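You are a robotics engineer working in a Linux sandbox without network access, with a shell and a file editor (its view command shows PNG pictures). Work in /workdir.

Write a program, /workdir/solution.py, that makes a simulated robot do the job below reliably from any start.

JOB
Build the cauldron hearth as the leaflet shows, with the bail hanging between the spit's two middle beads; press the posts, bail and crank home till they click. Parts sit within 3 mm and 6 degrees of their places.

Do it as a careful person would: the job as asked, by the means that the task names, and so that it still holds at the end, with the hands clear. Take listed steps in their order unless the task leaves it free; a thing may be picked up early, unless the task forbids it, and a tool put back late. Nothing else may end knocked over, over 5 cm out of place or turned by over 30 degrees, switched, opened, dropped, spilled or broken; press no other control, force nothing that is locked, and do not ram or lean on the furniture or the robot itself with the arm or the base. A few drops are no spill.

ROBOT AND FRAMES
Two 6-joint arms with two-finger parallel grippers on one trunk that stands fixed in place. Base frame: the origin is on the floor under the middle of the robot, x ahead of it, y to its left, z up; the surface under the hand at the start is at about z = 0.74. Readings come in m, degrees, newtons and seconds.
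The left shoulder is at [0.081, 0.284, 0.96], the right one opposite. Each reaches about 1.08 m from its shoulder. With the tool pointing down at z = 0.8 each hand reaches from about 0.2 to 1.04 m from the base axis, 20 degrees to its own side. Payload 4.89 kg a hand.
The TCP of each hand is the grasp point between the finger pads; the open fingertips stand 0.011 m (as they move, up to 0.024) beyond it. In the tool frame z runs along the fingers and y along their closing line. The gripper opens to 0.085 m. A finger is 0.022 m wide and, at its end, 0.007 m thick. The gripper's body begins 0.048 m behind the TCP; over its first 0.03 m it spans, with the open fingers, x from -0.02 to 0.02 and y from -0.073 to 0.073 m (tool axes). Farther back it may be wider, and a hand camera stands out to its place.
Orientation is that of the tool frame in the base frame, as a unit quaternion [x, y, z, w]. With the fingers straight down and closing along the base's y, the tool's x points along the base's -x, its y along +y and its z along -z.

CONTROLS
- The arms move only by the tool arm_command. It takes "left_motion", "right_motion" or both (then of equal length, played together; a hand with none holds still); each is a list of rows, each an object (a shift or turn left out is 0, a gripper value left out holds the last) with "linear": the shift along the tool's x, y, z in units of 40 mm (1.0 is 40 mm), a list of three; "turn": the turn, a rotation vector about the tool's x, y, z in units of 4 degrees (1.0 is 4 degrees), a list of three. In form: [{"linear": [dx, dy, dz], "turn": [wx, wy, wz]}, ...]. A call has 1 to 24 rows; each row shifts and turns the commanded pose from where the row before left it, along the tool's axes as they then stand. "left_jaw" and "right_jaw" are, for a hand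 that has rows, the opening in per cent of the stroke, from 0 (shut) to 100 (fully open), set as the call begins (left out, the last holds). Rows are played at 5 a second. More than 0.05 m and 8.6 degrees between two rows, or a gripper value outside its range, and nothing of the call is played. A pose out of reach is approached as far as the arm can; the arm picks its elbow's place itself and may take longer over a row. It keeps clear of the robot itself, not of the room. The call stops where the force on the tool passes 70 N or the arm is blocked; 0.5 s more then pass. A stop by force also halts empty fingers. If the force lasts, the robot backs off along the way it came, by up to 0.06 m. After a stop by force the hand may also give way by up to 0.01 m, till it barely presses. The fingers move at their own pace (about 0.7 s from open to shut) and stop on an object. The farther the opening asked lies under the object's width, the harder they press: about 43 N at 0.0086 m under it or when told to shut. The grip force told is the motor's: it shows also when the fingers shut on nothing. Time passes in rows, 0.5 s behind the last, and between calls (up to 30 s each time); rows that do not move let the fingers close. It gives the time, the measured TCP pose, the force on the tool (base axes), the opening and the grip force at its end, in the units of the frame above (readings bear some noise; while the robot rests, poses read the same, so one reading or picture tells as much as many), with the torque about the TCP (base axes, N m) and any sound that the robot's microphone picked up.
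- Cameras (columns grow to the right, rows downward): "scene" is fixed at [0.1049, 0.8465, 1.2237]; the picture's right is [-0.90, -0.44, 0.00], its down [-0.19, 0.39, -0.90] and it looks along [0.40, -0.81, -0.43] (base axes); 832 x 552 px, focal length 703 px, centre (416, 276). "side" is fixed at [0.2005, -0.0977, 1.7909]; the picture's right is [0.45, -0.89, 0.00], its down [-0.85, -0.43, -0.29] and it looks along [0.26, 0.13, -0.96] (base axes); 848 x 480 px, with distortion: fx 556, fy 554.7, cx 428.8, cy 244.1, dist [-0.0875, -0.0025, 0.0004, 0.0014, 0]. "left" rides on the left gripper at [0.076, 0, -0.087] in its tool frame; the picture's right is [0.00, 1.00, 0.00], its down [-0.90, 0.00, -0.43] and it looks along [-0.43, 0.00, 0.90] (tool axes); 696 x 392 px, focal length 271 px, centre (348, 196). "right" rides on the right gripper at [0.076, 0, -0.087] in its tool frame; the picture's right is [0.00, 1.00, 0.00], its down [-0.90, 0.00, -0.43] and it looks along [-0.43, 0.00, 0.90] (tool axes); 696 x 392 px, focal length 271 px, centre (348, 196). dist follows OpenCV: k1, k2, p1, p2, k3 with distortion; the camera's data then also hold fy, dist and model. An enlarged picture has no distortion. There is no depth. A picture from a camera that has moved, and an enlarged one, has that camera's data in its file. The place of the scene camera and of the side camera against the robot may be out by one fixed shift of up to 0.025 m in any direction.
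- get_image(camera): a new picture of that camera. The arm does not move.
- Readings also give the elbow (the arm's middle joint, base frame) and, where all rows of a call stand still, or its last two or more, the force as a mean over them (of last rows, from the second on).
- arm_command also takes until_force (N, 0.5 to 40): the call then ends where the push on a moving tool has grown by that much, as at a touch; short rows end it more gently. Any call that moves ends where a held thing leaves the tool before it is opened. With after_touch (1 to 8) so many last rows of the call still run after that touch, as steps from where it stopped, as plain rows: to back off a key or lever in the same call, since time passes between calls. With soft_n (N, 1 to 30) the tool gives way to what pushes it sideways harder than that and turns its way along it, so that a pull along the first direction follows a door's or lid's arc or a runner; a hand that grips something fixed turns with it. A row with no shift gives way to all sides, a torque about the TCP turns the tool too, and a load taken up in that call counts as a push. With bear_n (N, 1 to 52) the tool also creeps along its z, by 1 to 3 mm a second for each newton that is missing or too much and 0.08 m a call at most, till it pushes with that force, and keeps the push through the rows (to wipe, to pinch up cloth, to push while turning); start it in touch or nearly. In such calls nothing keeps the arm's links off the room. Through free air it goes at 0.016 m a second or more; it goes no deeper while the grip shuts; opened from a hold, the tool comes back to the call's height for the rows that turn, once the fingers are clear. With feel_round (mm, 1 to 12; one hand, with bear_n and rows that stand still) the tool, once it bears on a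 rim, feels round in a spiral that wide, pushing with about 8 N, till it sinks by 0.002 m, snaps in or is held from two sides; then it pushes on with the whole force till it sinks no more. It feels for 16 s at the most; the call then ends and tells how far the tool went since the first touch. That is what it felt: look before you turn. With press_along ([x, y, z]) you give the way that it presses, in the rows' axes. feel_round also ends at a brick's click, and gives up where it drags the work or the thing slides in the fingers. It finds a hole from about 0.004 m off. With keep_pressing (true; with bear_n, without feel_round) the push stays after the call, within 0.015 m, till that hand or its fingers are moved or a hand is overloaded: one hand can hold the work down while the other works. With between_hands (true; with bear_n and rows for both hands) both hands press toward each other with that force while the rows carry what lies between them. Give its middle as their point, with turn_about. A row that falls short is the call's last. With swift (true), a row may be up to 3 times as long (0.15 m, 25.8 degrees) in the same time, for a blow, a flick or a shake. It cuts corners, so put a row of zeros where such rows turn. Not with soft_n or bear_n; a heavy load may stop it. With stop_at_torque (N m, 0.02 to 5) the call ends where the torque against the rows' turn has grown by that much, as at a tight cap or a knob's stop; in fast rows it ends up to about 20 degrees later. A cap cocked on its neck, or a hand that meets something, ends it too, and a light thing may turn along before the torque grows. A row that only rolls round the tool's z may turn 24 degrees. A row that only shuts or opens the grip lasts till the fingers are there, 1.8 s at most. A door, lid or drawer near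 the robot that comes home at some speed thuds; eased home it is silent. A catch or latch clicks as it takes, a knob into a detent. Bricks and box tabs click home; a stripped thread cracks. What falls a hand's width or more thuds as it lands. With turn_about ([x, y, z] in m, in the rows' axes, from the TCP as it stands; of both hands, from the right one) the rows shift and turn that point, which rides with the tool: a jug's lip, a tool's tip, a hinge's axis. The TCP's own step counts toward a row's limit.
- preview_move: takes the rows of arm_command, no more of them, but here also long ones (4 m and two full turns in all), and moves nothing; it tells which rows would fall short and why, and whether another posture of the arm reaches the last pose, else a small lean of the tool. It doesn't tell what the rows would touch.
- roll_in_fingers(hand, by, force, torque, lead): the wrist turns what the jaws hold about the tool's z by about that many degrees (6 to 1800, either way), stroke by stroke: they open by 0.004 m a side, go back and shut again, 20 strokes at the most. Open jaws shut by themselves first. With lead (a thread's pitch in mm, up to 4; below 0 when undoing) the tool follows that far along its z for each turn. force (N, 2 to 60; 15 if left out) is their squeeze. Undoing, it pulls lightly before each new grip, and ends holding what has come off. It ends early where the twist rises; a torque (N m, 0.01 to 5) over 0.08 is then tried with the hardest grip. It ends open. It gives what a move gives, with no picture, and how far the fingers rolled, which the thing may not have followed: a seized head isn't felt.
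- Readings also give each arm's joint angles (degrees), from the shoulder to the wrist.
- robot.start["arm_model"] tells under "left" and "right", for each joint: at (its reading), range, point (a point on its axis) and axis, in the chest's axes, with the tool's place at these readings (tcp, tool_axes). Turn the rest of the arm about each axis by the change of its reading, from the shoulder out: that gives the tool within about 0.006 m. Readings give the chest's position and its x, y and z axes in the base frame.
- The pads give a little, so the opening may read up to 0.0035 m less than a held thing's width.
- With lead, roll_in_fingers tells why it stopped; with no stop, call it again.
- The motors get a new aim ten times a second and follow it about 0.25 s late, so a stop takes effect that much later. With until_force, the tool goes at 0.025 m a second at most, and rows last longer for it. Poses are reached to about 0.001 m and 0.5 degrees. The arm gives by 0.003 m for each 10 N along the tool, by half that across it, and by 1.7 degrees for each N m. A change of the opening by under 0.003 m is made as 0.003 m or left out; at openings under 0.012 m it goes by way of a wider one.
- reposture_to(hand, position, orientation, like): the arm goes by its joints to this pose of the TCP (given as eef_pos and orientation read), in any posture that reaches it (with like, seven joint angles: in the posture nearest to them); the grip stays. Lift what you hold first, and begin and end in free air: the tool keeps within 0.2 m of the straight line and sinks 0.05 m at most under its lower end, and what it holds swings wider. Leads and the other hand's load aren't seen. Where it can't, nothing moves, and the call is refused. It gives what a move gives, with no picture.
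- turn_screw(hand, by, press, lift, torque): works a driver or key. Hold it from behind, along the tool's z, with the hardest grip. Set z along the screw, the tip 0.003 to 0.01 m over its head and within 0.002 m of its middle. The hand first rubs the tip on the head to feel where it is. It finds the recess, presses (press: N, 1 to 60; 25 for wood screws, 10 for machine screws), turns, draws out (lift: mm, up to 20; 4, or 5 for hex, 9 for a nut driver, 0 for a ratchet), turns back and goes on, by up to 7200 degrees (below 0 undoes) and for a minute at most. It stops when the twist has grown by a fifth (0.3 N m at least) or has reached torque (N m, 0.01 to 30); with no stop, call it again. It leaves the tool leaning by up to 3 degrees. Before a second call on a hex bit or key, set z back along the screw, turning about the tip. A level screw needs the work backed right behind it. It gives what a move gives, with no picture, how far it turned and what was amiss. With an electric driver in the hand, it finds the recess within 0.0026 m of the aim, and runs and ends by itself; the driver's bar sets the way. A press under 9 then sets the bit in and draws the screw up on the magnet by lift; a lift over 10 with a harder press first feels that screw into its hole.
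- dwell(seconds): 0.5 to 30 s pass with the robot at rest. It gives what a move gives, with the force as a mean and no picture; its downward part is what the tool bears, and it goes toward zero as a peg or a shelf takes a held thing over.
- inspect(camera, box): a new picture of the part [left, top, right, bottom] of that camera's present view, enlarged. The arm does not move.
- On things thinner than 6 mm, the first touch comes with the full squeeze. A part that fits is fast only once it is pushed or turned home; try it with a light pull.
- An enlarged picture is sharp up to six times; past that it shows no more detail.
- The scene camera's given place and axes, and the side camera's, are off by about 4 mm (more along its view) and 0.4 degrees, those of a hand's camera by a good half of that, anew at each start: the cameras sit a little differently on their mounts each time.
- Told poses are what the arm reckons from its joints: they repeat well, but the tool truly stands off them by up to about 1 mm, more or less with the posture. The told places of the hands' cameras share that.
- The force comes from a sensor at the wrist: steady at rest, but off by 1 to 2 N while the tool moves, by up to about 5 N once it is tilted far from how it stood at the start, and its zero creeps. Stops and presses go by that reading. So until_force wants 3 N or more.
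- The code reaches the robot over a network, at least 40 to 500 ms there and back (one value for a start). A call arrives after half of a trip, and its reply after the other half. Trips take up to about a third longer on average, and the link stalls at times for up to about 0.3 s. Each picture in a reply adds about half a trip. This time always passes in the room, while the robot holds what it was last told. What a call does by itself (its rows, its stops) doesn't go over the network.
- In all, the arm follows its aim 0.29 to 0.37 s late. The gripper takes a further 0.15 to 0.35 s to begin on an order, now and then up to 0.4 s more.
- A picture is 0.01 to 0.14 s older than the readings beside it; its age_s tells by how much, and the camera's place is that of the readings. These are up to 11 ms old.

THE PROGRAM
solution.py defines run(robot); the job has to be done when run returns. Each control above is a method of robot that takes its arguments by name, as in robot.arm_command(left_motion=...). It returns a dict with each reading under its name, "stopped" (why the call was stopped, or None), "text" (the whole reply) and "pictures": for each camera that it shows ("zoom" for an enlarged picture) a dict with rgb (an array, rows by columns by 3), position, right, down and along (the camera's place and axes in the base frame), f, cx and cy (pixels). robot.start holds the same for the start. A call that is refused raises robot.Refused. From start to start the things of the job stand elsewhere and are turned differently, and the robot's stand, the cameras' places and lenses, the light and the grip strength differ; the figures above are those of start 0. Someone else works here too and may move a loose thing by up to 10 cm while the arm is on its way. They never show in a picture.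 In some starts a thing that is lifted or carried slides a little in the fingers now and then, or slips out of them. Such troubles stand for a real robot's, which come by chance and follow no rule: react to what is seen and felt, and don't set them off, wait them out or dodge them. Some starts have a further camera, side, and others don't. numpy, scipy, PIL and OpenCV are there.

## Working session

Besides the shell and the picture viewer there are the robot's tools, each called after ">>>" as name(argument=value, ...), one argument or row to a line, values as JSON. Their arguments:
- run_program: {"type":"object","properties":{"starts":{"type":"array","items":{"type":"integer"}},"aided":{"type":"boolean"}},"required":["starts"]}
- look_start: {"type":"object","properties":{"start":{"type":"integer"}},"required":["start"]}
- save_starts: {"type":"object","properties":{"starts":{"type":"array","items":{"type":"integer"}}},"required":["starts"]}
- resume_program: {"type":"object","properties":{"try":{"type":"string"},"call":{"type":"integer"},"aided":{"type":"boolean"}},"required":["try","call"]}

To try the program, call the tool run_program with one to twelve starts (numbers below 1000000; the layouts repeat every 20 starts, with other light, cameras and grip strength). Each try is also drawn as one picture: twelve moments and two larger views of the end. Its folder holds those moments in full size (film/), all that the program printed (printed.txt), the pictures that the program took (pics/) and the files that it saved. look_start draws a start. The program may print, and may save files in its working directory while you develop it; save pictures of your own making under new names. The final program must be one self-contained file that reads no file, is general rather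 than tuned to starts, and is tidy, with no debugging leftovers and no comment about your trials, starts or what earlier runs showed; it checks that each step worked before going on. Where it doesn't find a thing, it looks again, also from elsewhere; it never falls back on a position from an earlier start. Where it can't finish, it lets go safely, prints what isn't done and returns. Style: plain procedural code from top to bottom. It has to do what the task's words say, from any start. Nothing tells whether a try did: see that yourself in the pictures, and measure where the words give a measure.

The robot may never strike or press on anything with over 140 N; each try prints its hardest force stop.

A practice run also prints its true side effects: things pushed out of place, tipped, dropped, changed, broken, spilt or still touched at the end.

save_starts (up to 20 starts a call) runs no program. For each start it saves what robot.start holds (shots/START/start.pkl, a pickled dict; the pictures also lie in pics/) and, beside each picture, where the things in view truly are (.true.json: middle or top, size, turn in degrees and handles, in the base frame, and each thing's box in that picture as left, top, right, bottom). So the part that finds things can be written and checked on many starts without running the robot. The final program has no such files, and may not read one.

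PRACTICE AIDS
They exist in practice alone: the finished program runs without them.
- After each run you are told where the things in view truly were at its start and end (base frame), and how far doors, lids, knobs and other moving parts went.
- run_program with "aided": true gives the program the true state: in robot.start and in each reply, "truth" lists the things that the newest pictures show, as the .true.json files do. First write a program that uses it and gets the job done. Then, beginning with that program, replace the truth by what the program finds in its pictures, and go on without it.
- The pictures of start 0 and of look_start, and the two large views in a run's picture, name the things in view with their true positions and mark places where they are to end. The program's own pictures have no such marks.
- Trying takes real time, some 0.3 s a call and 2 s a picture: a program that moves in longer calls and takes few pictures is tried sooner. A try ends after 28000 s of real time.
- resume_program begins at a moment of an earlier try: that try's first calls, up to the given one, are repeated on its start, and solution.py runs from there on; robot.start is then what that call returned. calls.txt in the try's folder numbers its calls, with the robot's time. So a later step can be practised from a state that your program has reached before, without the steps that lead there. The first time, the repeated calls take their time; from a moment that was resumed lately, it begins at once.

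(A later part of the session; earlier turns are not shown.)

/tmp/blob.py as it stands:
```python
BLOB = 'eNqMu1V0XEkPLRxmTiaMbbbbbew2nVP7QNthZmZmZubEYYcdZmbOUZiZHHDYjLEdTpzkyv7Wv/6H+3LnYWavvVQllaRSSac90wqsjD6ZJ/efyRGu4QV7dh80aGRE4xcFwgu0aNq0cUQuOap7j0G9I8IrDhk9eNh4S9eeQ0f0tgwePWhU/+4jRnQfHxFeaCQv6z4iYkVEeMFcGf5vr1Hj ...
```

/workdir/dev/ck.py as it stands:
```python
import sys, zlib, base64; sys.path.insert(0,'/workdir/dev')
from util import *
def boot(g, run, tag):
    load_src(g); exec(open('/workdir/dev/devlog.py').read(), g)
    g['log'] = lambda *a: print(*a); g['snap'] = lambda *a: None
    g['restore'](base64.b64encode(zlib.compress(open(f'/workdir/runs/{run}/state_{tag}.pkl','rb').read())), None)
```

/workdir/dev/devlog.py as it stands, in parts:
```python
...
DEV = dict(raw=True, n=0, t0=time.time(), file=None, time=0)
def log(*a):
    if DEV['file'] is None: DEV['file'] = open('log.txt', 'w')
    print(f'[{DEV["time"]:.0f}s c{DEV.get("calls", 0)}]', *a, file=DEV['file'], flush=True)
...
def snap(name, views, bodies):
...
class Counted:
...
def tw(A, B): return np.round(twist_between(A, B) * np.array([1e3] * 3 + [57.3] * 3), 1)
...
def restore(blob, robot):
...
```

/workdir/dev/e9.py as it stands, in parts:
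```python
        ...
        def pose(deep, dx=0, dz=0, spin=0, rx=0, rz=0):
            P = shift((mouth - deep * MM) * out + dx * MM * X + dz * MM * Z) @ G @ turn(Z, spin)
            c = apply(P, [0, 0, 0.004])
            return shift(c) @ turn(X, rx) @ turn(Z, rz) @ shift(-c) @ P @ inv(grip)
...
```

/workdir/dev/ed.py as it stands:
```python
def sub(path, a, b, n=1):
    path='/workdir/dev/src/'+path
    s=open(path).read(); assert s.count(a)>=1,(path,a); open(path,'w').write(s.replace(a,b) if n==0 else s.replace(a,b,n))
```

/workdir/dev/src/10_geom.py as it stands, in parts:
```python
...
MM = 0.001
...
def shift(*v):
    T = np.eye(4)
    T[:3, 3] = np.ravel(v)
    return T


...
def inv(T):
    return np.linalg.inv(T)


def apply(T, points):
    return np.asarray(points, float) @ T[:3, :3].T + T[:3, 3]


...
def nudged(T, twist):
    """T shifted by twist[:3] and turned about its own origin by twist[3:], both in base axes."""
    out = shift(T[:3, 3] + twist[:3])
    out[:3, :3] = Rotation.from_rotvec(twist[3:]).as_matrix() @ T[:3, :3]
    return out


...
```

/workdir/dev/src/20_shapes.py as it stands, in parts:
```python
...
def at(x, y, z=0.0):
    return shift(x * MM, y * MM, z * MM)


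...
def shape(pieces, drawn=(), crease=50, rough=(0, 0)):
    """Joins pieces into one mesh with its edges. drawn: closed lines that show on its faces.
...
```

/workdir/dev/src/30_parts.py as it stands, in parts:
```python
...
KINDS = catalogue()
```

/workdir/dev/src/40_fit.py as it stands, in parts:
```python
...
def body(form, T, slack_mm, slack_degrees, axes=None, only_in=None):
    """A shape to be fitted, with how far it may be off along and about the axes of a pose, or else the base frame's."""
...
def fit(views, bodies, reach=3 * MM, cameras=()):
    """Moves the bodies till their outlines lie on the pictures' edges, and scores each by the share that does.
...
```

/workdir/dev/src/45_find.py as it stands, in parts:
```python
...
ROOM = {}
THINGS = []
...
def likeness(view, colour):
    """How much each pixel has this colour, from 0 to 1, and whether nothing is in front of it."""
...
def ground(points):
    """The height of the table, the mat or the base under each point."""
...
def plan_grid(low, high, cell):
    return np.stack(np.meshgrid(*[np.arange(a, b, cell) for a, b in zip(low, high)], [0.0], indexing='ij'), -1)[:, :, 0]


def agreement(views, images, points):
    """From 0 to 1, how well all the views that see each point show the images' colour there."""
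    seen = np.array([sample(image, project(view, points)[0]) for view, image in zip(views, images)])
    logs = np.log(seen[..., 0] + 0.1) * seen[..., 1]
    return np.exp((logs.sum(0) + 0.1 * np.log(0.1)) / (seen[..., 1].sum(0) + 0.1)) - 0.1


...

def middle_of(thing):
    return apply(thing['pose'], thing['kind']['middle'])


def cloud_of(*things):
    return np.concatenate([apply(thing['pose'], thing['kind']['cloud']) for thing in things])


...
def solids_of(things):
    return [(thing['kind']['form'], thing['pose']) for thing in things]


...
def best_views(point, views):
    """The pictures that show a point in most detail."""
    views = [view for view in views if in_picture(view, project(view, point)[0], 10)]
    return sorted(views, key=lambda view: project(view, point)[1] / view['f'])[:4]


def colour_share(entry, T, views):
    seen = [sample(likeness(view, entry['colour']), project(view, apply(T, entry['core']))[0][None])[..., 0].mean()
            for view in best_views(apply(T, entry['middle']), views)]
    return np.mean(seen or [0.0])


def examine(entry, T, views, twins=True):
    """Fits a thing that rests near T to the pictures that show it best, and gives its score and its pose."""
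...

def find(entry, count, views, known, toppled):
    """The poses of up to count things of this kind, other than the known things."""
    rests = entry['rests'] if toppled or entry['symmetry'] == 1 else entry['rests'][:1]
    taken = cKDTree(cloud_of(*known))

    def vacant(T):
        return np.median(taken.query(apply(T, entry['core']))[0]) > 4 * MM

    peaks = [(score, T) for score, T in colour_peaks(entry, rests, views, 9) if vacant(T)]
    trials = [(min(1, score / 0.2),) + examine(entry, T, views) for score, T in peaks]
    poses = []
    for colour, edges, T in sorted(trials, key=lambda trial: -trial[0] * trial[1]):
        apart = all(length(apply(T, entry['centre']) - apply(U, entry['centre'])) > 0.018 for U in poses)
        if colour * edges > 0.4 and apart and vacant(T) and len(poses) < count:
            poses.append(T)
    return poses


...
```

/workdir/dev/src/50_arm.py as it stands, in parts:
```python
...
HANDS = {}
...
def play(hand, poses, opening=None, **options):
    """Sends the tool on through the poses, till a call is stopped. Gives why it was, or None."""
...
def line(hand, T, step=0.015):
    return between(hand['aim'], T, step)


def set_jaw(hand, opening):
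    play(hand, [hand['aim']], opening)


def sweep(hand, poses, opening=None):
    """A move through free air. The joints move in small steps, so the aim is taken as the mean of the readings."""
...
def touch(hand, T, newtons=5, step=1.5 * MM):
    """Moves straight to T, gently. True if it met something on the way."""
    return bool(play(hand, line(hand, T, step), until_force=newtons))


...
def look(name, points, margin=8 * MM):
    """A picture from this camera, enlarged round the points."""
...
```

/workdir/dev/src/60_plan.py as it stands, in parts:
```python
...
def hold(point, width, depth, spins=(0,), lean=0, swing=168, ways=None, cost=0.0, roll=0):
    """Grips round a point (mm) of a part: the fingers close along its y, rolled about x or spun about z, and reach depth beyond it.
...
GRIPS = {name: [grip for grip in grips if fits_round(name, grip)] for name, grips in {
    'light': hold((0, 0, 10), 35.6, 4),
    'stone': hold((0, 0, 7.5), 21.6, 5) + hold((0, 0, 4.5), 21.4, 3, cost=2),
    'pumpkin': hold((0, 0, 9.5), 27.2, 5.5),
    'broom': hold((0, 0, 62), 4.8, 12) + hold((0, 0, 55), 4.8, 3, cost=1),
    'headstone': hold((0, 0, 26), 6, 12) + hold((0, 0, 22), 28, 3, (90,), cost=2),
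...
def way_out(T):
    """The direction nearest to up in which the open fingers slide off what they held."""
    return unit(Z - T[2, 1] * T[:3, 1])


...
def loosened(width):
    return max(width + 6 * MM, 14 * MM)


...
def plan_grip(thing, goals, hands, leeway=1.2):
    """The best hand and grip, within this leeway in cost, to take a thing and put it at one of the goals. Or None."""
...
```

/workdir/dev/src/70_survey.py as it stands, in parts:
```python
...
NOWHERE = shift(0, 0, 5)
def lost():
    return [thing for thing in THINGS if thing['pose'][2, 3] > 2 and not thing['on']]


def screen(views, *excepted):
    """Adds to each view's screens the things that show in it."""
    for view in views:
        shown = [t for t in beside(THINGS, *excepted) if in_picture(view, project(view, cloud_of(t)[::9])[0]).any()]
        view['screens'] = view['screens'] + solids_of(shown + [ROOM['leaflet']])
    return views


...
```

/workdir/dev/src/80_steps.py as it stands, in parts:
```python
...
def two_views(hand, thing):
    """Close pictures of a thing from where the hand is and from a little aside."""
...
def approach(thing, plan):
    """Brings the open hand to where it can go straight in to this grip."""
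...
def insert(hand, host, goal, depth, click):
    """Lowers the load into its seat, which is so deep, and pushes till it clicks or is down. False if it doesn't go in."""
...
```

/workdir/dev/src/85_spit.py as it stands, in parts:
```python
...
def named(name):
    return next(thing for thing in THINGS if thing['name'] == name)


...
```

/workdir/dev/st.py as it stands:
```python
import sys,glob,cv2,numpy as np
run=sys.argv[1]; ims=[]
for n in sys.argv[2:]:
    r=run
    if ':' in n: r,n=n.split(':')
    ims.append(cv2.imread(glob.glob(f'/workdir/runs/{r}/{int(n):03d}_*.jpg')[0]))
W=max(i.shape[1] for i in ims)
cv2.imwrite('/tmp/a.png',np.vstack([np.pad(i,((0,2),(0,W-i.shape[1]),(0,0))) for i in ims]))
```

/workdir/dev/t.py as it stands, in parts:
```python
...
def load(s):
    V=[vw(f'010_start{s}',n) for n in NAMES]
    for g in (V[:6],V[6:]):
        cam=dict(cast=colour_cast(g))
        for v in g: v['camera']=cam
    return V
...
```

>>> resume_program(
  try="026_start12",
  call=1240,
)

```text
start 12: the program ran to its end; ended at 2452 s after 28 calls; force stops 1, the hardest at 70 N; side effects: none; picture: runs/027_start12/film.png
truly, at the start (base frame, m): hearth base middle [0.595, -0.024, 0.757], turned -96.0 degrees; fire light middle [0.484, 0.174, 0.762], turned 74.0 degrees; hearth stone middle [0.516, 0.316, 0.753], turned -86.0 degrees; hearth stone middle [0.664, 0.156, 0.753], turned 7.0 degrees; hearth stone middle [0.502, 0.242, 0.753], turned -38.0 degrees; hearth stone middle [0.629, 0.103, 0.753], turned -118.0 degrees; hearth stone middle [0.559, 0.315, 0.753], turned -4.0 degrees; small pumpkin middle [0.596, 0.205, 0.758], turned 36.0 degrees; small pumpkin middle [0.737, 0.276, 0.758], turned 36.0 degrees;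 toy broom middle [0.693, 0.192, 0.792], turned -96.0 degrees; headstone middle [0.699, 0.256, 0.771], turned -96.0 degrees; lugged cauldron middle [0.56, -0.195, 0.769], turned 122.0 degrees; potion plug middle [0.457, -0.315, 0.77], turned 21.0 degrees; beaded spit middle [0.459, -0.022, 0.762], turned 174.0 degrees; big spit gear middle [0.639, -0.347, 0.751], turned -161.0 degrees; little spit gear middle [0.461, -0.378, 0.749], turned -17.0 degrees
truly, at the end (base frame, m): hearth base middle [0.595, -0.024, 0.757], turned -96.0 degrees; fire light middle [0.595, -0.024, 0.773], turned 112.0 degrees; hearth stone middle [0.602, -0.06, 0.769], turned -154.0 degrees; hearth stone middle [0.609, 0.008, 0.769], turned -72.0 degrees; hearth stone middle [0.569, 0.0, 0.769], turned 25.0 degrees; hearth stone middle [0.631, -0.028, 0.769], turned -170.0 degrees; hearth stone middle [0.564, -0.042, 0.769], turned -126.0 degrees; small pumpkin middle [0.557, 0.056, 0.774], turned -41.0 degrees; small pumpkin middle [0.541, -0.095, 0.774], turned -75.0 degrees; toy broom middle [0.649, 0.046, 0.808], turned -59.0 degrees; headstone middle [0.627, 0.135, 0.749], turned -9.0 degrees; lugged cauldron middle [0.56, -0.195, 0.769], turned 122.0 degrees; potion plug middle [0.561, -0.194, 0.782], turned 32.0 degrees; beaded spit middle [0.459, -0.022, 0.762], turned 174.0 degrees; big spit gear middle [0.639, -0.347, 0.751], turned -161.0 degrees; little spit gear middle [0.461, -0.378, 0.749], turned -17.0 degrees
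```

```bash
cd /workdir; cut -c1-200 runs/027_start12/log.txt | tail -30
```

```text
[2418s c1245] seen 0.86 [ 0.2  2.3 -0.   0.1  0.  -0.4]
[2427s c1250] floor True [ 0.2  0.2 -2.3 -0.   0.  -0.1] [ 0.2 -0.7 -0.4] 0.071
[2429s c1251]    STOP stops so far: 1, the hardest at 70 N / stopped in row 1 (right hand): the held thing left the tool; the commanded pose is now the measured one
[2429s c1251] closed (0, 0, 14) 66.8 1.5 90 -> 0.057 (0.0, 3.8) [-0.76 -0.51  5.4 ] [ 0.4  0.2  3.5 -0.1  0.1  0.1]
[2432s c1252] lifted 0.0659 (0.0, 0.1)
[2440s c1261] seen 0.84 [ 0.1  0.4  0.1 -0.2 -0.1  0.1]
[2448s c1266] floor True [ 0.3  0.8 -2.3  0.   0.2  0. ] [-0.4 -0.3 -0.2] 0.0707
[2451s c1267]    STOP stops so far: 1, the hardest at 70 N / stopped in row 1 (right hand): the held thing left the tool; the commanded pose is now the measured one
[2451s c1267] closed (0, 0, 14) 66.8 4 90 -> 0.0659 (0.1, 8.6) [-1.52 -1.16  5.16] [-0.  -0.5  0.2  0.1  0.2 -0.2]
[2452s c1268]    STOP stops so far: 1, the hardest at 70 N / stopped in row 3 (right hand): the held thing left the tool; the commanded pose is now the measured one
[2452s c1268] Traceback (most recent call last):
  File "solution.py", line 2054, in run
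    sweep(hand, line(hand, at(0, 0, 12) @ hand['aim'], 0.004))
    ~~~~~^^^^^^^^^^^^^^^^^^^^^^^^^^^^^^^^^^^^^^^^^^^^^^^^^^^^^
  File "solution.py", line 879, in sweep
    raise Trouble(f'the {hand["name"]} hand was stopped: {stopped}')
<run_path>.Trouble: the right hand was stopped: stopped in row 3 (right hand): the held thing left the tool; the commanded pose is now the measured one
```

```bash
cd /workdir/dev; cat > /tmp/x1.py <<'E'

def run(robot):
    restore(BLOB, Counted(robot))
    hand, bail = HANDS['right'], named('bail')
    def see():
        v = screen(two_views(hand, bail), bail)
        s, T = examine(bail['kind'], bail['pose'], v); log('seen', round(s, 2), tw(bail['pose'], T)); bail['pose'] = T
    try:
        play(hand, [hand['aim']])
        for point, width, under, lean, press in (((32,0,14), 2.8, 2.8, 90, 0), ((32,0,14), 2.8, 2.8, 54, 0), ((0,0,14), 66.8, 4, 90, 1.5), ((0,0,14), 66.8, 4, 54, 0), ((0,0,14), 66.8, 66, 54, 0), ((0,0,14), 66.8, 66, 90, 1.5)):
            ways = [(s * lean, 0.5, o, 0) for s in (1, -1) for o in ((0,) if lean == 90 else (10.5, -10.5))]
            GRIPS['bail'] = hold(point, width, 0.5, (90,), ways=ways)
            def plan_it():
                p = plan_grip(bail, [bail['pose']], [hand]); return p
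            p = plan_it()
            if not p: log('no plan', point, width, lean); continue
            approach(bail, p); see(); p = plan_it(); approach(bail, p)
            T, above, w = p['pose'], hand['aim'], width * MM
            sweep(hand, line(hand, shift(8 * MM * way_out(T)) @ T)); sweep(hand, [T])
            set_jaw(hand, w + 3.5 * MM if width > 10 else 0.013)
            t = touch(hand, at(0, 0, -6) @ T, 3, MM)
            log('floor', t, tw(T, hand['pose']), hand['force'], hand['width'])
            if press: play(hand, [at(0, 0, -press) @ hand['aim']] * 2); log('pressed', tw(T, hand['pose']), hand['force'])
            play(hand, [hand['aim']], max(0, w - under * MM))
            log('closed', point, width, under, lean, '->', hand['width'], DEV['grip'], hand['force'], tw(T, hand['pose']))
            snap('closed', [look('right', cloud_of(bail), 0.005), look('scene', cloud_of(bail), 0.005)], [])
            play(hand, line(hand, at(0, 0, 12) @ hand['aim'], 0.004) * 1); play(hand, [at(0, 0, 12) @ T] * 3)
            log('lifted', hand['width'], DEV['grip'])
            snap('lift', [look('right', cloud_of(bail), 0.01), look('scene', cloud_of(bail), 0.01)], [])
            play(hand, line(hand, at(0, 0, 1) @ T, 0.004))
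            play(hand, [hand['aim']] * 2, loosened(w + 4 * MM)); play(hand, line(hand, above))
    except Exception:
        log(traceback.format_exc())
E
./mkr 026_start12 f14 /tmp/x1.py
```

```text
2062 ../solution.py
[2414s c1240] CHECKPOINT f14
agent 149793 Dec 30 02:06 
```

>>> resume_program(
  try="026_start12",
  call=1240,
)

```text
start 12: the program ran to its end; ended at 2489 s after 65 calls; force stops 0; side effects: none; picture: runs/028_start12/film.png
truly, at the start (base frame, m): hearth base middle [0.595, -0.024, 0.757], turned -96.0 degrees; fire light middle [0.484, 0.174, 0.762], turned 74.0 degrees; hearth stone middle [0.516, 0.316, 0.753], turned -86.0 degrees; hearth stone middle [0.664, 0.156, 0.753], turned 7.0 degrees; hearth stone middle [0.502, 0.242, 0.753], turned -38.0 degrees; hearth stone middle [0.629, 0.103, 0.753], turned -118.0 degrees; hearth stone middle [0.559, 0.315, 0.753], turned -4.0 degrees; small pumpkin middle [0.596, 0.205, 0.758], turned 36.0 degrees; small pumpkin middle [0.737, 0.276, 0.758], turned 36.0 degrees; toy broom middle [0.693, 0.192, 0.792], turned -96.0 degrees; headstone middle [0.699, 0.256, 0.771], turned -96.0 degrees; lugged cauldron middle [0.56, -0.195, 0.769], turned 122.0 degrees; potion plug middle [0.457, -0.315, 0.77], turned 21.0 degrees; beaded spit middle [0.459, -0.022, 0.762], turned 174.0 degrees; big spit gear middle [0.639, -0.347, 0.751], turned -161.0 degrees; little spit gear middle [0.461, -0.378, 0.749], turned -17.0 degrees
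truly, at the end (base frame, m): hearth base middle [0.595, -0.024, 0.757], turned -96.0 degrees; fire light middle [0.595, -0.024, 0.773], turned 112.0 degrees; hearth stone middle [0.602, -0.06, 0.769], turned -154.0 degrees; hearth stone middle [0.609, 0.008, 0.769], turned -72.0 degrees; hearth stone middle [0.569, 0.0, 0.769], turned 25.0 degrees; hearth stone middle [0.631, -0.028, 0.769], turned -170.0 degrees; hearth stone middle [0.564, -0.042, 0.769], turned -126.0 degrees; small pumpkin middle [0.557, 0.056, 0.774], turned -41.0 degrees; small pumpkin middle [0.541, -0.095, 0.774], turned -75.0 degrees; toy broom middle [0.649, 0.046, 0.808], turned -59.0 degrees; headstone middle [0.627, 0.135, 0.749], turned -9.0 degrees; lugged cauldron middle [0.56, -0.195, 0.769], turned 122.0 degrees; potion plug middle [0.561, -0.194, 0.782], turned 32.0 degrees; beaded spit middle [0.459, -0.022, 0.762], turned 174.0 degrees; big spit gear middle [0.639, -0.347, 0.751], turned -161.0 degrees; little spit gear middle [0.462, -0.378, 0.749], turned -17.0 degrees
```

```bash
cd /workdir; cut -c1-150 runs/028_start12/log.txt | sed 's/stops so far.*N \///' | tail -40
```

```text
[2419s c1245] seen 0.84 [ 0.2  2.3 -0.  -0.1  0.2 -0.4]
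[2429s c1252] floor True [ 0.1  0.1 -1.1  0.1 -0.2  0. ] [-0.2 -0.2 -0.6] 0.0134
[2431s c1253] closed (32, 0, 14) 2.8 2.8 90 -> 0.0 (0.0, 33.0) [-0.91 -0.6   2.66] [ 0.3  0.1  1.   0.  -0.3  0. ]
[2432s c1256]    STOP  stopped in row 4 (right hand): the held thing left the tool; the commanded pose is now th
[2434s c1257] lifted 0.0 (0.1, 34.2)
[2438s c1262] no plan (32, 0, 14) 2.8 54
[2442s c1266] seen 0.82 [0.1 0.3 0.  0.1 0.1 0.3]
[2451s c1271] floor True [ 0.4 -0.2 -2.  -0.   0.   0.2] [-0.1 -0.9 -0.2] 0.0707
[2452s c1272] pressed [ 0.6 -0.1 -2.3 -0.1 -0.1  0.2] [-0.7 -0.7  3.8]
[2453s c1273] closed (0, 0, 14) 66.8 4 90 -> 0.0659 (0.1, 18.4) [-1.54 -0.89  6.76] [ 0.9 -0.3  0.2  0.  -0.1 -0.3]
[2455s c1276]    STOP  stopped in row 4 (right hand): the held thing left the tool; the commanded pose is now th
[2456s c1277] lifted 0.0634 (0.0, 0.0)
[2461s c1282] no plan (0, 0, 14) 66.8 54
[2461s c1282] no plan (0, 0, 14) 66.8 54
[2468s c1289] seen 0.86 [ 0.3  0.5 -0.1  0.1 -0.1 -0.1]
[2476s c1294] floor True [-0.   0.3 -1.9  0.2  0.2 -0.1] [-0.1 -0.4 -0.3] 0.0704
[2477s c1295] pressed [-0.   0.3 -2.   0.2  0.1 -0.1] [-0.6 -0.4  1.9]
[2479s c1296]    STOP  stopped in row 1 (right hand): the held thing left the tool; the commanded pose is now th
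[2479s c1296] closed (0, 0, 14) 66.8 66 90 -> 0.0 (0.0, 34.5) [-2.12 -0.68  9.87] [ 2.3  0.3  5.6  0.4 -0.2  0.2]
[2483s c1300] lifted 0.0 (0.1, 34.6)
```

```bash
cd /workdir; python3 dev/st.py 028_start12 1 3; python3 -c "
import cv2; im=cv2.imread('/tmp/a.png'); print(im.shape)"
```

```text
(788, 1287, 3)
```

View /tmp/a.png

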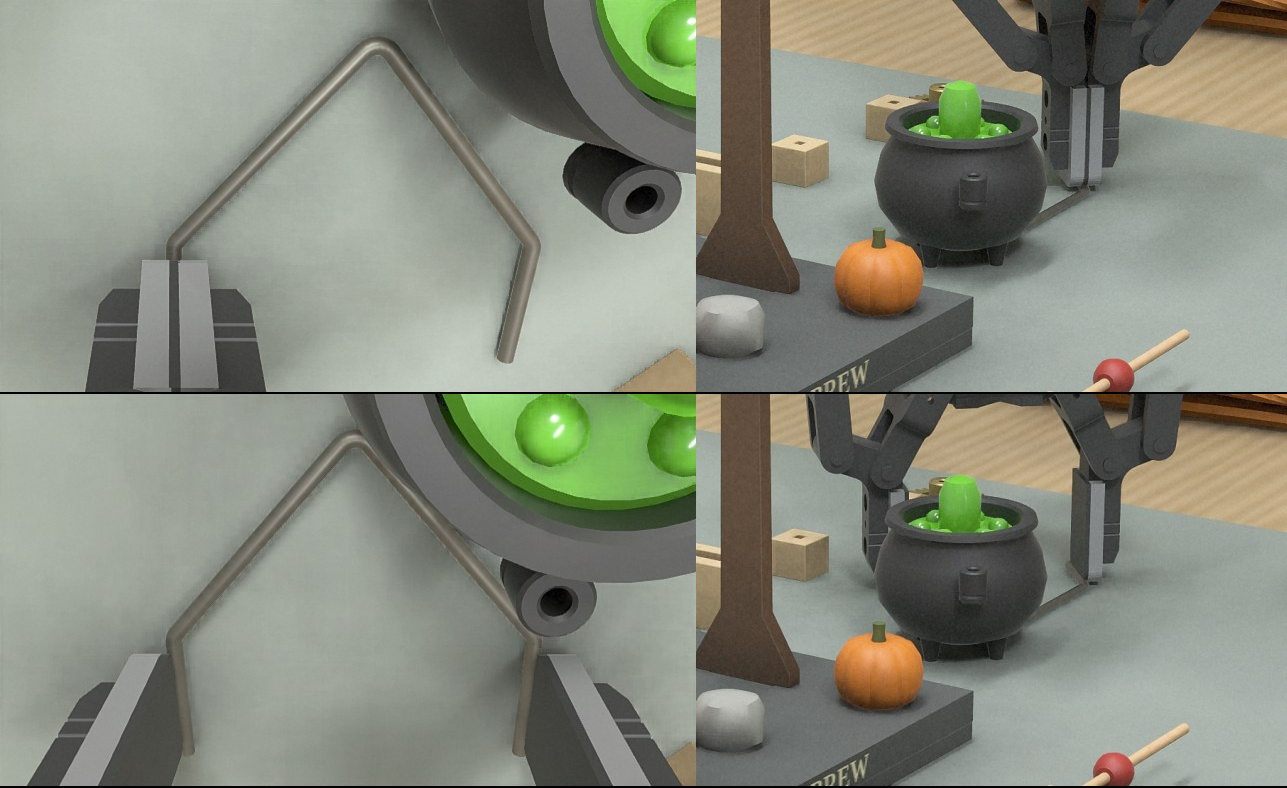

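```bash
cd /workdir/dev; python3 - <<'E'
s=open('/tmp/x1.py').read()
a=s.index("for point, width"); b=s.index(":\n",a)
s=s[:a]+"for point, width, under, lean, press in (((0,0,12), 66.8, 2, 90, 10), ((0,0,12), 66.8, 2, 90, 20), ((-32,0,12), 2.8, 1.2, 90, 15), ((0,0,12), 66.8, 2, 60, 5), ((0,0,12), 66.8, 2, 60, 15), ((32,0,12), 2.8, 1.2, 60, 12), ((-32,0,12), 2.8, 1.2, 60, 12))"+s[b:]
s=s.replace("if press: play(hand, [at(0, 0, -press) @ hand['aim']] * 2);","if press: play(hand, [at(0, 0, -press * 0.33) @ hand['aim']] * 3);")
s=s.replace("(s * lean, 0.5, o, 0)","(s * lean, 0.2, o, 0)").replace("(10.5, -10.5)","(10.8, -10.8)")
s=s.replace("p = plan_grip(bail, [bail['pose']], [hand]); return p","return plan_grip(bail, [at(0, 0, 100) @ bail['pose']], [hand])")
s=s.replace("play(hand, line(hand, at(0, 0, 12) @ hand['aim'], 0.004) * 1);","play(hand, line(hand, at(0, 0, 3) @ T, 0.001));")
open('/tmp/x1.py','w').write(s)
E
./mkr 026_start12 f14 /tmp/x1.py
```

```text
2062 ../solution.py
[2414s c1240] CHECKPOINT f14
agent 149826 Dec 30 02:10 
```

>>> resume_program(
  try="026_start12",
  call=1240,
)

```text
start 12: the program ran to its end; ended at 2535 s after 103 calls; force stops 0; side effects: none; picture: runs/029_start12/film.png
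truly, at the start (base frame, m): hearth base middle [0.595, -0.024, 0.757], turned -96.0 degrees; fire light middle [0.484, 0.174, 0.762], turned 74.0 degrees; hearth stone middle [0.516, 0.316, 0.753], turned -86.0 degrees; hearth stone middle [0.664, 0.156, 0.753], turned 7.0 degrees; hearth stone middle [0.502, 0.242, 0.753], turned -38.0 degrees; hearth stone middle [0.629, 0.103, 0.753], turned -118.0 degrees; hearth stone middle [0.559, 0.315, 0.753], turned -4.0 degrees; small pumpkin middle [0.596, 0.205, 0.758], turned 36.0 degrees; small pumpkin middle [0.737, 0.276, 0.758], turned 36.0 degrees; toy broom middle [0.693, 0.192, 0.792], turned -96.0 degrees; headstone middle [0.699, 0.256, 0.771], turned -96.0 degrees; lugged cauldron middle [0.56, -0.195, 0.769], turned 122.0 degrees; potion plug middle [0.457, -0.315, 0.77], turned 21.0 degrees; beaded spit middle [0.459, -0.022, 0.762], turned 174.0 degrees; big spit gear middle [0.639, -0.347, 0.751], turned -161.0 degrees; little spit gear middle [0.461, -0.378, 0.749], turned -17.0 degrees
truly, at the end (base frame, m): hearth base middle [0.595, -0.024, 0.757], turned -96.0 degrees; fire light middle [0.595, -0.024, 0.773], turned 112.0 degrees; hearth stone middle [0.602, -0.06, 0.769], turned -154.0 degrees; hearth stone middle [0.609, 0.008, 0.769], turned -72.0 degrees; hearth stone middle [0.569, 0.0, 0.769], turned 25.0 degrees; hearth stone middle [0.631, -0.028, 0.769], turned -170.0 degrees; hearth stone middle [0.564, -0.042, 0.769], turned -126.0 degrees; small pumpkin middle [0.557, 0.056, 0.774], turned -41.0 degrees; small pumpkin middle [0.541, -0.095, 0.774], turned -75.0 degrees; toy broom middle [0.649, 0.046, 0.808], turned -59.0 degrees; headstone middle [0.627, 0.135, 0.749], turned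 -9.0 degrees; lugged cauldron middle [0.56, -0.195, 0.769], turned 122.0 degrees; potion plug middle [0.561, -0.194, 0.782], turned 32.0 degrees; beaded spit middle [0.459, -0.022, 0.762], turned 174.0 degrees; big spit gear middle [0.639, -0.347, 0.751], turned -161.0 degrees; little spit gear middle [0.461, -0.378, 0.749], turned -17.0 degrees
```

```bash
cd /workdir; cut -c1-130 runs/029_start12/log.txt | sed 's/stops so far.*N \///' | grep -v seen | tail -40
```

```text
[2427s c1250] floor True [-0.1  0.3 -2.6 -0.1  0.   0.1] [-0.3 -0.1 -0.1] 0.071
[2428s c1251] pressed [ 0.1  0.4 -2.7 -0.1  0.  -0.1] [-1.52 -0.02  6.3 ]
[2430s c1252] closed (0, 0, 12) 66.8 2 90 -> 0.0669 (0.1, 17.6) [-2.62 -0.73 10.63] [ 0.5  0.3 -1.2 -0.2 -0.1 -0.1]
[2432s c1255]    STOP  stopped in row 7 (right hand): the held thing left the tool; the comm
[2434s c1256] lifted 0.0646 (0.0, 0.0)
[2449s c1270] floor True [ 0.3 -0.3 -2.4  0.1 -0.2  0. ] [-0.3 -0.1 -0.2] 0.0707
[2451s c1271] pressed [ 0.5 -0.3 -2.3 -0.   0.   0. ] [-2.1   0.38 14.6 ]
[2452s c1272] closed (0, 0, 12) 66.8 2 90 -> 0.0669 (0.1, 10.9) [-3.87 -0.58 17.14] [ 0.6 -0.3 -1.6 -0.1 -0.1 -0.1]
[2456s c1275]    STOP  stopped in row 12 (right hand): the held thing left the tool; the com
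[2457s c1276] lifted 0.0653 (0.0, 0.0)
[2472s c1290] floor True [ 0.3  0.2 -1.4  0.1 -0.1 -0.1] [-0.5 -0.5 -0.4] 0.0141
[2474s c1291] pressed [ 0.5  0.3 -1.5  0.   0.  -0.1] [-2.41 -0.79 11.18]
[2475s c1292] closed (-32, 0, 12) 2.8 1.2 90 -> 0.0 (0.1, 33.3) [-2.42 -0.69 13.63] [ 1.3  0.7 -0.   0.1 -0.1 -0.1]
[2478s c1295]    STOP  stopped in row 10 (right hand): the held thing left the tool; the com
[2480s c1296] lifted 0.0 (0.1, 32.4)
[2497s c1310] floor True [-0.1 -0.2 -2.3  0.3  0.2  0.2] [-0.5  0.5  0.5] 0.0707
[2498s c1311] pressed [ 0.  -0.2 -2.5  0.3  0.   0.2] [-1.23  0.03  4.25]
[2500s c1312] closed (0, 0, 12) 66.8 2 60 -> 0.0669 (0.0, 20.8) [-1.82  0.53  6.11] [ 0.3  0.2 -1.1  0.3 -0.1  0.2]
[2504s c1316] lifted 0.0669 (0.0, 20.0)
[2523s c1332] floor True [ 0.3 -0.2 -2.2 -0.2  0.3 -0.3] [-0.5  0.9 -0.1] 0.0707
[2524s c1333] pressed [ 1.   0.  -2.6 -0.2 -0.1 -0.2] [-1.06 -0.03 10.02]
[2526s c1334] closed (0, 0, 12) 66.8 2 60 -> 0.0669 (0.0, 18.0) [-0.47  2.38 12.34] [ 0.3  0.6 -1.2  0.2 -0.1 -0.3]
[2530s c1338] lifted 0.0669 (0.1, 16.9)
[2535s c1343] no plan (32, 0, 12) 2.8 60
[2535s c1343] no plan (-32, 0, 12) 2.8 60
```

```bash
cd /workdir; ls runs/026_start16/pics | tail -4; ls runs/026_start16/pics | wc -l; f=$(ls runs/026_start16/pics/*.json | tail -1); cat $f | tr -d ' \n' | cut -c1-400; echo; tail -5 runs/026_start16/calls.txt | cut -c1-120; ls runs/026_start1[1236]/state_f*
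```

```text
986_zoom.json
986_zoom.png
988_zoom.json
988_zoom.png
784
{"position":[0.4355,0.3378,1.0512],"right":[0.0083,1.0,-0.0036],"down":[0.9031,-0.0059,0.4295],"along":[0.4294,-0.0068,-0.9031],"f":886.7,"cx":537.5,"cy":277.7,"age_s":0.037}

1190 2620.0 s arm_command
1191 2621.0 s arm_command
1192 2622.5 s arm_command
1193 2623.6 s arm_command
1194 2624.6 s arm_command
runs/026_start11/state_f14.pkl
runs/026_start11/state_f7.pkl
runs/026_start12/state_f14.pkl
runs/026_start12/state_f7.pkl
runs/026_start13/state_f12.pkl
runs/026_start16/state_f1.pkl
runs/026_start16/state_f11.pkl
runs/026_start16/state_f7.pkl
runs/026_start16/state_f8.pkl
```

```bash
cd /workdir/dev; export OMP_NUM_THREADS=1 OPENBLAS_NUM_THREADS=1
cat >> ck.py <<'E'
def scans(g, run, upto, n):
    fs=sorted(glob.glob(f'/workdir/runs/{run}/pics/*_zoom.json'), key=lambda f:int(os.path.basename(f).split('_')[0])); out=[]
    for f in fs[::-1]:
        if int(os.path.basename(f).split('_')[0])>upto: continue
        p=json.load(open(f))
        if p['position'][2]>1.15 and p['position'][0]>0.2 and p['f']<520:
            p['rgb']=cv2.imread(f[:-4]+'png')[...,::-1].copy(); out.append(g['as_view'](p,g['CAMERAS']['left' if p['position'][1]>0 else 'right']))
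            if len(out)==n: break
    return out[::-1]
def show(g, views, items, path='/tmp/a.png', size=130, zoom=3):
    rows=[]
    for entry,T in items:
        ims=[]; c=g['apply'](T,entry['middle'])
        for v in (g['best_views'](c,views)*4)[:4]:
            u=g['project'](v,c)[0]; M=np.array([[zoom,0,size*zoom/2-zoom*u[0]+(zoom-1)/2*0],[0,zoom,size*zoom/2-zoom*u[1]]],float)
            im=cv2.warpAffine(v['rgb'][...,::-1].copy(),M,(int(size*zoom),int(size*zoom)),flags=cv2.INTER_CUBIC)
            for a,b in g['project'](v,g['apply'](T,g['outline'](v,entry['form'],T,count=60)[0]))[0]@M[:,:2].T+M[:,2]: cv2.circle(im,(int(a),int(b)),1,(255,0,0),-1)
            ims.append(im)
        rows.append(np.hstack(ims))
    cv2.imwrite(path,np.vstack(rows))
E
cat > /tmp/e.py <<'E'
import sys; sys.path.insert(0,'/workdir/dev')
from ed import sub
sub('45_find.py','''def middle_of(thing):''','''def leaning_peaks(entry, views, taken):
    """The likeliest poses of a thing that leans or lies on others, by where its colour shows away from the taken points."""
    cell, chance, core = 3 * MM, np.random.default_rng(len(views)), entry['core'] - entry['centre']
    images = [likeness(view, entry['colour']) for view in views]
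    mat = apply(ROOM['mat']['pose'], KINDS['mat']['form']['points'])
    floor = plan_grid(mat.min(0)[:2] - 0.05, mat.max(0)[:2] + [-0.1, 0.05], cell) + ROOM['table'] * Z
    grid = floor[:, :, None] + np.arange(0, 0.11, cell)[:, None] * Z
    volume = np.dstack([agreement(views, images, grid[:, :, k]) for k in range(grid.shape[2])]) * (grid[..., 2] > ground(grid))
    volume[volume > 0.1] *= taken.query(grid[volume > 0.1], distance_upper_bound=2.5 * MM)[0] > 1
    volume, lit = np.pad(volume, 1), grid[volume > 0.25]
    if not len(lit):
        return []
    turns = Rotation.random(40000, random_state=chance)
    places = chance.choice(lit, len(turns)) - turns.apply(chance.choice(core, len(turns)))
    for spread in (0.008, 0.005, 0.003, 0.002, 0.001):
        cells = np.round((core @ turns.inv().as_matrix() + (places - grid[0, 0, 0])[:, None]) / cell).astype(int) + 1
        scores = volume[tuple(np.clip(cells, 0, np.array(volume.shape) - 1).T)].mean(0)
        left, kept = scores.copy(), []
        for _ in range(24):
            kept.append(left.argmax())
            apart = np.linalg.norm(places - places[kept[-1]], axis=1)
            left[apart < 0.015] *= 0.96
            left[(apart < 0.015) & ((turns * turns[kept[-1]].inv()).magnitude() < 0.5)] = 0
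        peaks = [(scores[k], nudged(shift(places[k]), np.r_[0, 0, 0, turns[k].as_rotvec()]) @ shift(-entry['centre'])) for k in kept]
        jolts = chance.normal(0, spread, (400 * len(kept), 6)) * (np.arange(400 * len(kept)) >= len(kept))[:, None]
        turns = Rotation.from_rotvec(jolts[:, 3:] / entry['radius']) * turns[kept * 400]
        places = places[kept * 400] + jolts[:, :3]
    return [peak for peak in peaks if peak[0] > 0.11]


def middle_of(thing):''')
sub('45_find.py','''def find(entry,''','''def examine_leaning(entry, T, views):
    """Fits a thing that may be tilted any way near T, and gives its score and its pose."""
    near = best_views(apply(T, entry['middle']), views) if entry['radius'] < 0.05 else views
    for reach in (6, 4, 1.5):
        item = body(entry['form'], T, reach, 2.5 * reach, shift(apply(T, entry['middle'])))
        fit(near, [item], reach * MM)
        T = item['pose']
    points = apply(T, entry['cloud'])
    return item['score'] - 0.14 - 0.3 * ((ground(points) - points[:, 2]).max() > 2.5 * MM), T


def find(entry,''')
E
python3 /tmp/e.py
cat > /tmp/q.py <<'E'
import sys,time; sys.path.insert(0,'/workdir/dev')
from ck import *
items=[]
run,tag,upto,name=sys.argv[1],sys.argv[2],int(sys.argv[3]),sys.argv[4]
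boot(globals(),run,tag); views=scans(globals(),run,upto,24)
for v in views: v['screens']=solids_of([ROOM['leaflet']])
t=(lost() or [named(name)])[0]; t['pose']=NOWHERE; e=t['kind']; t0=time.time()
P=leaning_peaks(e,views,cKDTree(cloud_of(*THINGS))); t1=time.time()
R=sorted([(*examine_leaning(e,T,views),s) for s,T in P],key=lambda r:-r[0])
print(name,len(P),round(t1-t0),round(time.time()-t1))
for s,T,c in R[:6]: print(round(s,2),round(c,2),round(colour_share(e,T,views),2),apply(T,e['middle']),T[:3,2].round(2))
show(globals(),views,[(e,R[0][1])],f'/tmp/s_{name}.png',*((200,1.5) if name=='post' else (100,3)))
E
(python3 /tmp/q.py 026_start11 f7 764 headstone; python3 /tmp/q.py 026_start11 f14 1626 bail) > /tmp/o1.txt 2>&1 & (python3 /tmp/q.py 026_start16 f11 1186 post; python3 /tmp/q.py 026_start16 f1 187 light) > /tmp/o2.txt 2>&1; wait; cat /tmp/o1.txt /tmp/o2.txt; python3 -c "
import cv2,numpy as np; cv2.imwrite('/tmp/a.png',np.vstack([cv2.imread(f'/tmp/s_{n}.png') for n in ('headstone','bail','post','light')]))"
```

```text
Traceback (most recent call last):
  File "/tmp/q.py", line 8, in <module>
    P=leaning_peaks(e,views,cKDTree(cloud_of(*THINGS))); t1=time.time()
  File "/workdir/dev/src/45_find.py", line 171, in leaning_peaks
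    volume = np.dstack([agreement(views, images, grid[:, :, k]) for k in range(grid.shape[2])]) * (grid[..., 2] > ground(grid))
                        ~~~~~~~~~^^^^^^^^^^^^^^^^^^^^^^^^^^^^^^
  File "/workdir/dev/src/45_find.py", line 107, in agreement
    logs = np.log(seen[..., 0] + 0.1) * seen[..., 1]
                  ~~~~^^^^^^^^
IndexError: index 0 is out of bounds for axis 0 with size 0
Traceback (most recent call last):
  File "/tmp/q.py", line 8, in <module>
    P=leaning_peaks(e,views,cKDTree(cloud_of(*THINGS))); t1=time.time()
  File "/workdir/dev/src/45_find.py", line 171, in leaning_peaks
    volume = np.dstack([agreement(views, images, grid[:, :, k]) for k in range(grid.shape[2])]) * (grid[..., 2] > ground(grid))
                        ~~~~~~~~~^^^^^^^^^^^^^^^^^^^^^^^^^^^^^^
  File "/workdir/dev/src/45_find.py", line 107, in agreement
    logs = np.log(seen[..., 0] + 0.1) * seen[..., 1]
                  ~~~~^^^^^^^^
IndexError: index 0 is out of bounds for axis 0 with size 0
Traceback (most recent call last):
  File "/tmp/q.py", line 8, in <module>
    P=leaning_peaks(e,views,cKDTree(cloud_of(*THINGS))); t1=time.time()
  File "/workdir/dev/src/45_find.py", line 171, in leaning_peaks
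    volume = np.dstack([agreement(views, images, grid[:, :, k]) for k in range(grid.shape[2])]) * (grid[..., 2] > ground(grid))
                        ~~~~~~~~~^^^^^^^^^^^^^^^^^^^^^^^^^^^^^^
  File "/workdir/dev/src/45_find.py", line 107, in agreement
    logs = np.log(seen[..., 0] + 0.1) * seen[..., 1]
                  ~~~~^^^^^^^^
IndexError: index 0 is out of bounds for axis 0 with size 0
Traceback (most recent call last):
  File "/tmp/q.py", line 8, in <module>
    P=leaning_peaks(e,views,cKDTree(cloud_of(*THINGS))); t1=time.time()
  File "/workdir/dev/src/45_find.py", line 171, in leaning_peaks
    volume = np.dstack([agreement(views, images, grid[:, :, k]) for k in range(grid.shape[2])]) * (grid[..., 2] > ground(grid))
                        ~~~~~~~~~^^^^^^^^^^^^^^^^^^^^^^^^^^^^^^
  File "/workdir/dev/src/45_find.py", line 107, in agreement
    logs = np.log(seen[..., 0] + 0.1) * seen[..., 1]
                  ~~~~^^^^^^^^
IndexError: index 0 is out of bounds for axis 0 with size 0[ WARN:0@0.006] global loadsave.cpp:275 findDecoder imread_('/tmp/s_headstone.png'): can't open/read file: check file path/integrity
[ WARN:0@0.006] global loadsave.cpp:275 findDecoder imread_('/tmp/s_bail.png'): can't open/read file: check file path/integrity
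[ WARN:0@0.006] global loadsave.cpp:275 findDecoder imread_('/tmp/s_post.png'): can't open/read file: check file path/integrity
[ WARN:0@0.006] global loadsave.cpp:275 findDecoder imread_('/tmp/s_light.png'): can't open/read file: check file path/integrity
Traceback (most recent call last):
  File "<string>", line 2, in <module>
    import cv2,numpy as np; cv2.imwrite('/tmp/a.png',np.vstack([cv2.imread(f'/tmp/s_{n}.png') for n in ('headstone','bail','post','light')]))
                            ~~~~~~~~~~~^^^^^^^^^^^^^^^^^^^^^^^^^^^^^^^^^^^^^^^^^^^^^^^^^^^^^^^^^^^^^^^^^^^^^^^^^^^^^^^^^^^^^^^^^^^^^^^^^^^^^^
cv2.error: OpenCV(4.12.0) :-1: error: (-5:Bad argument) in function 'imwrite'
> Overload resolution failed:
>  - img data type = object is not supported
>  - Expected Ptr<cv::UMat> for argument 'img'
```

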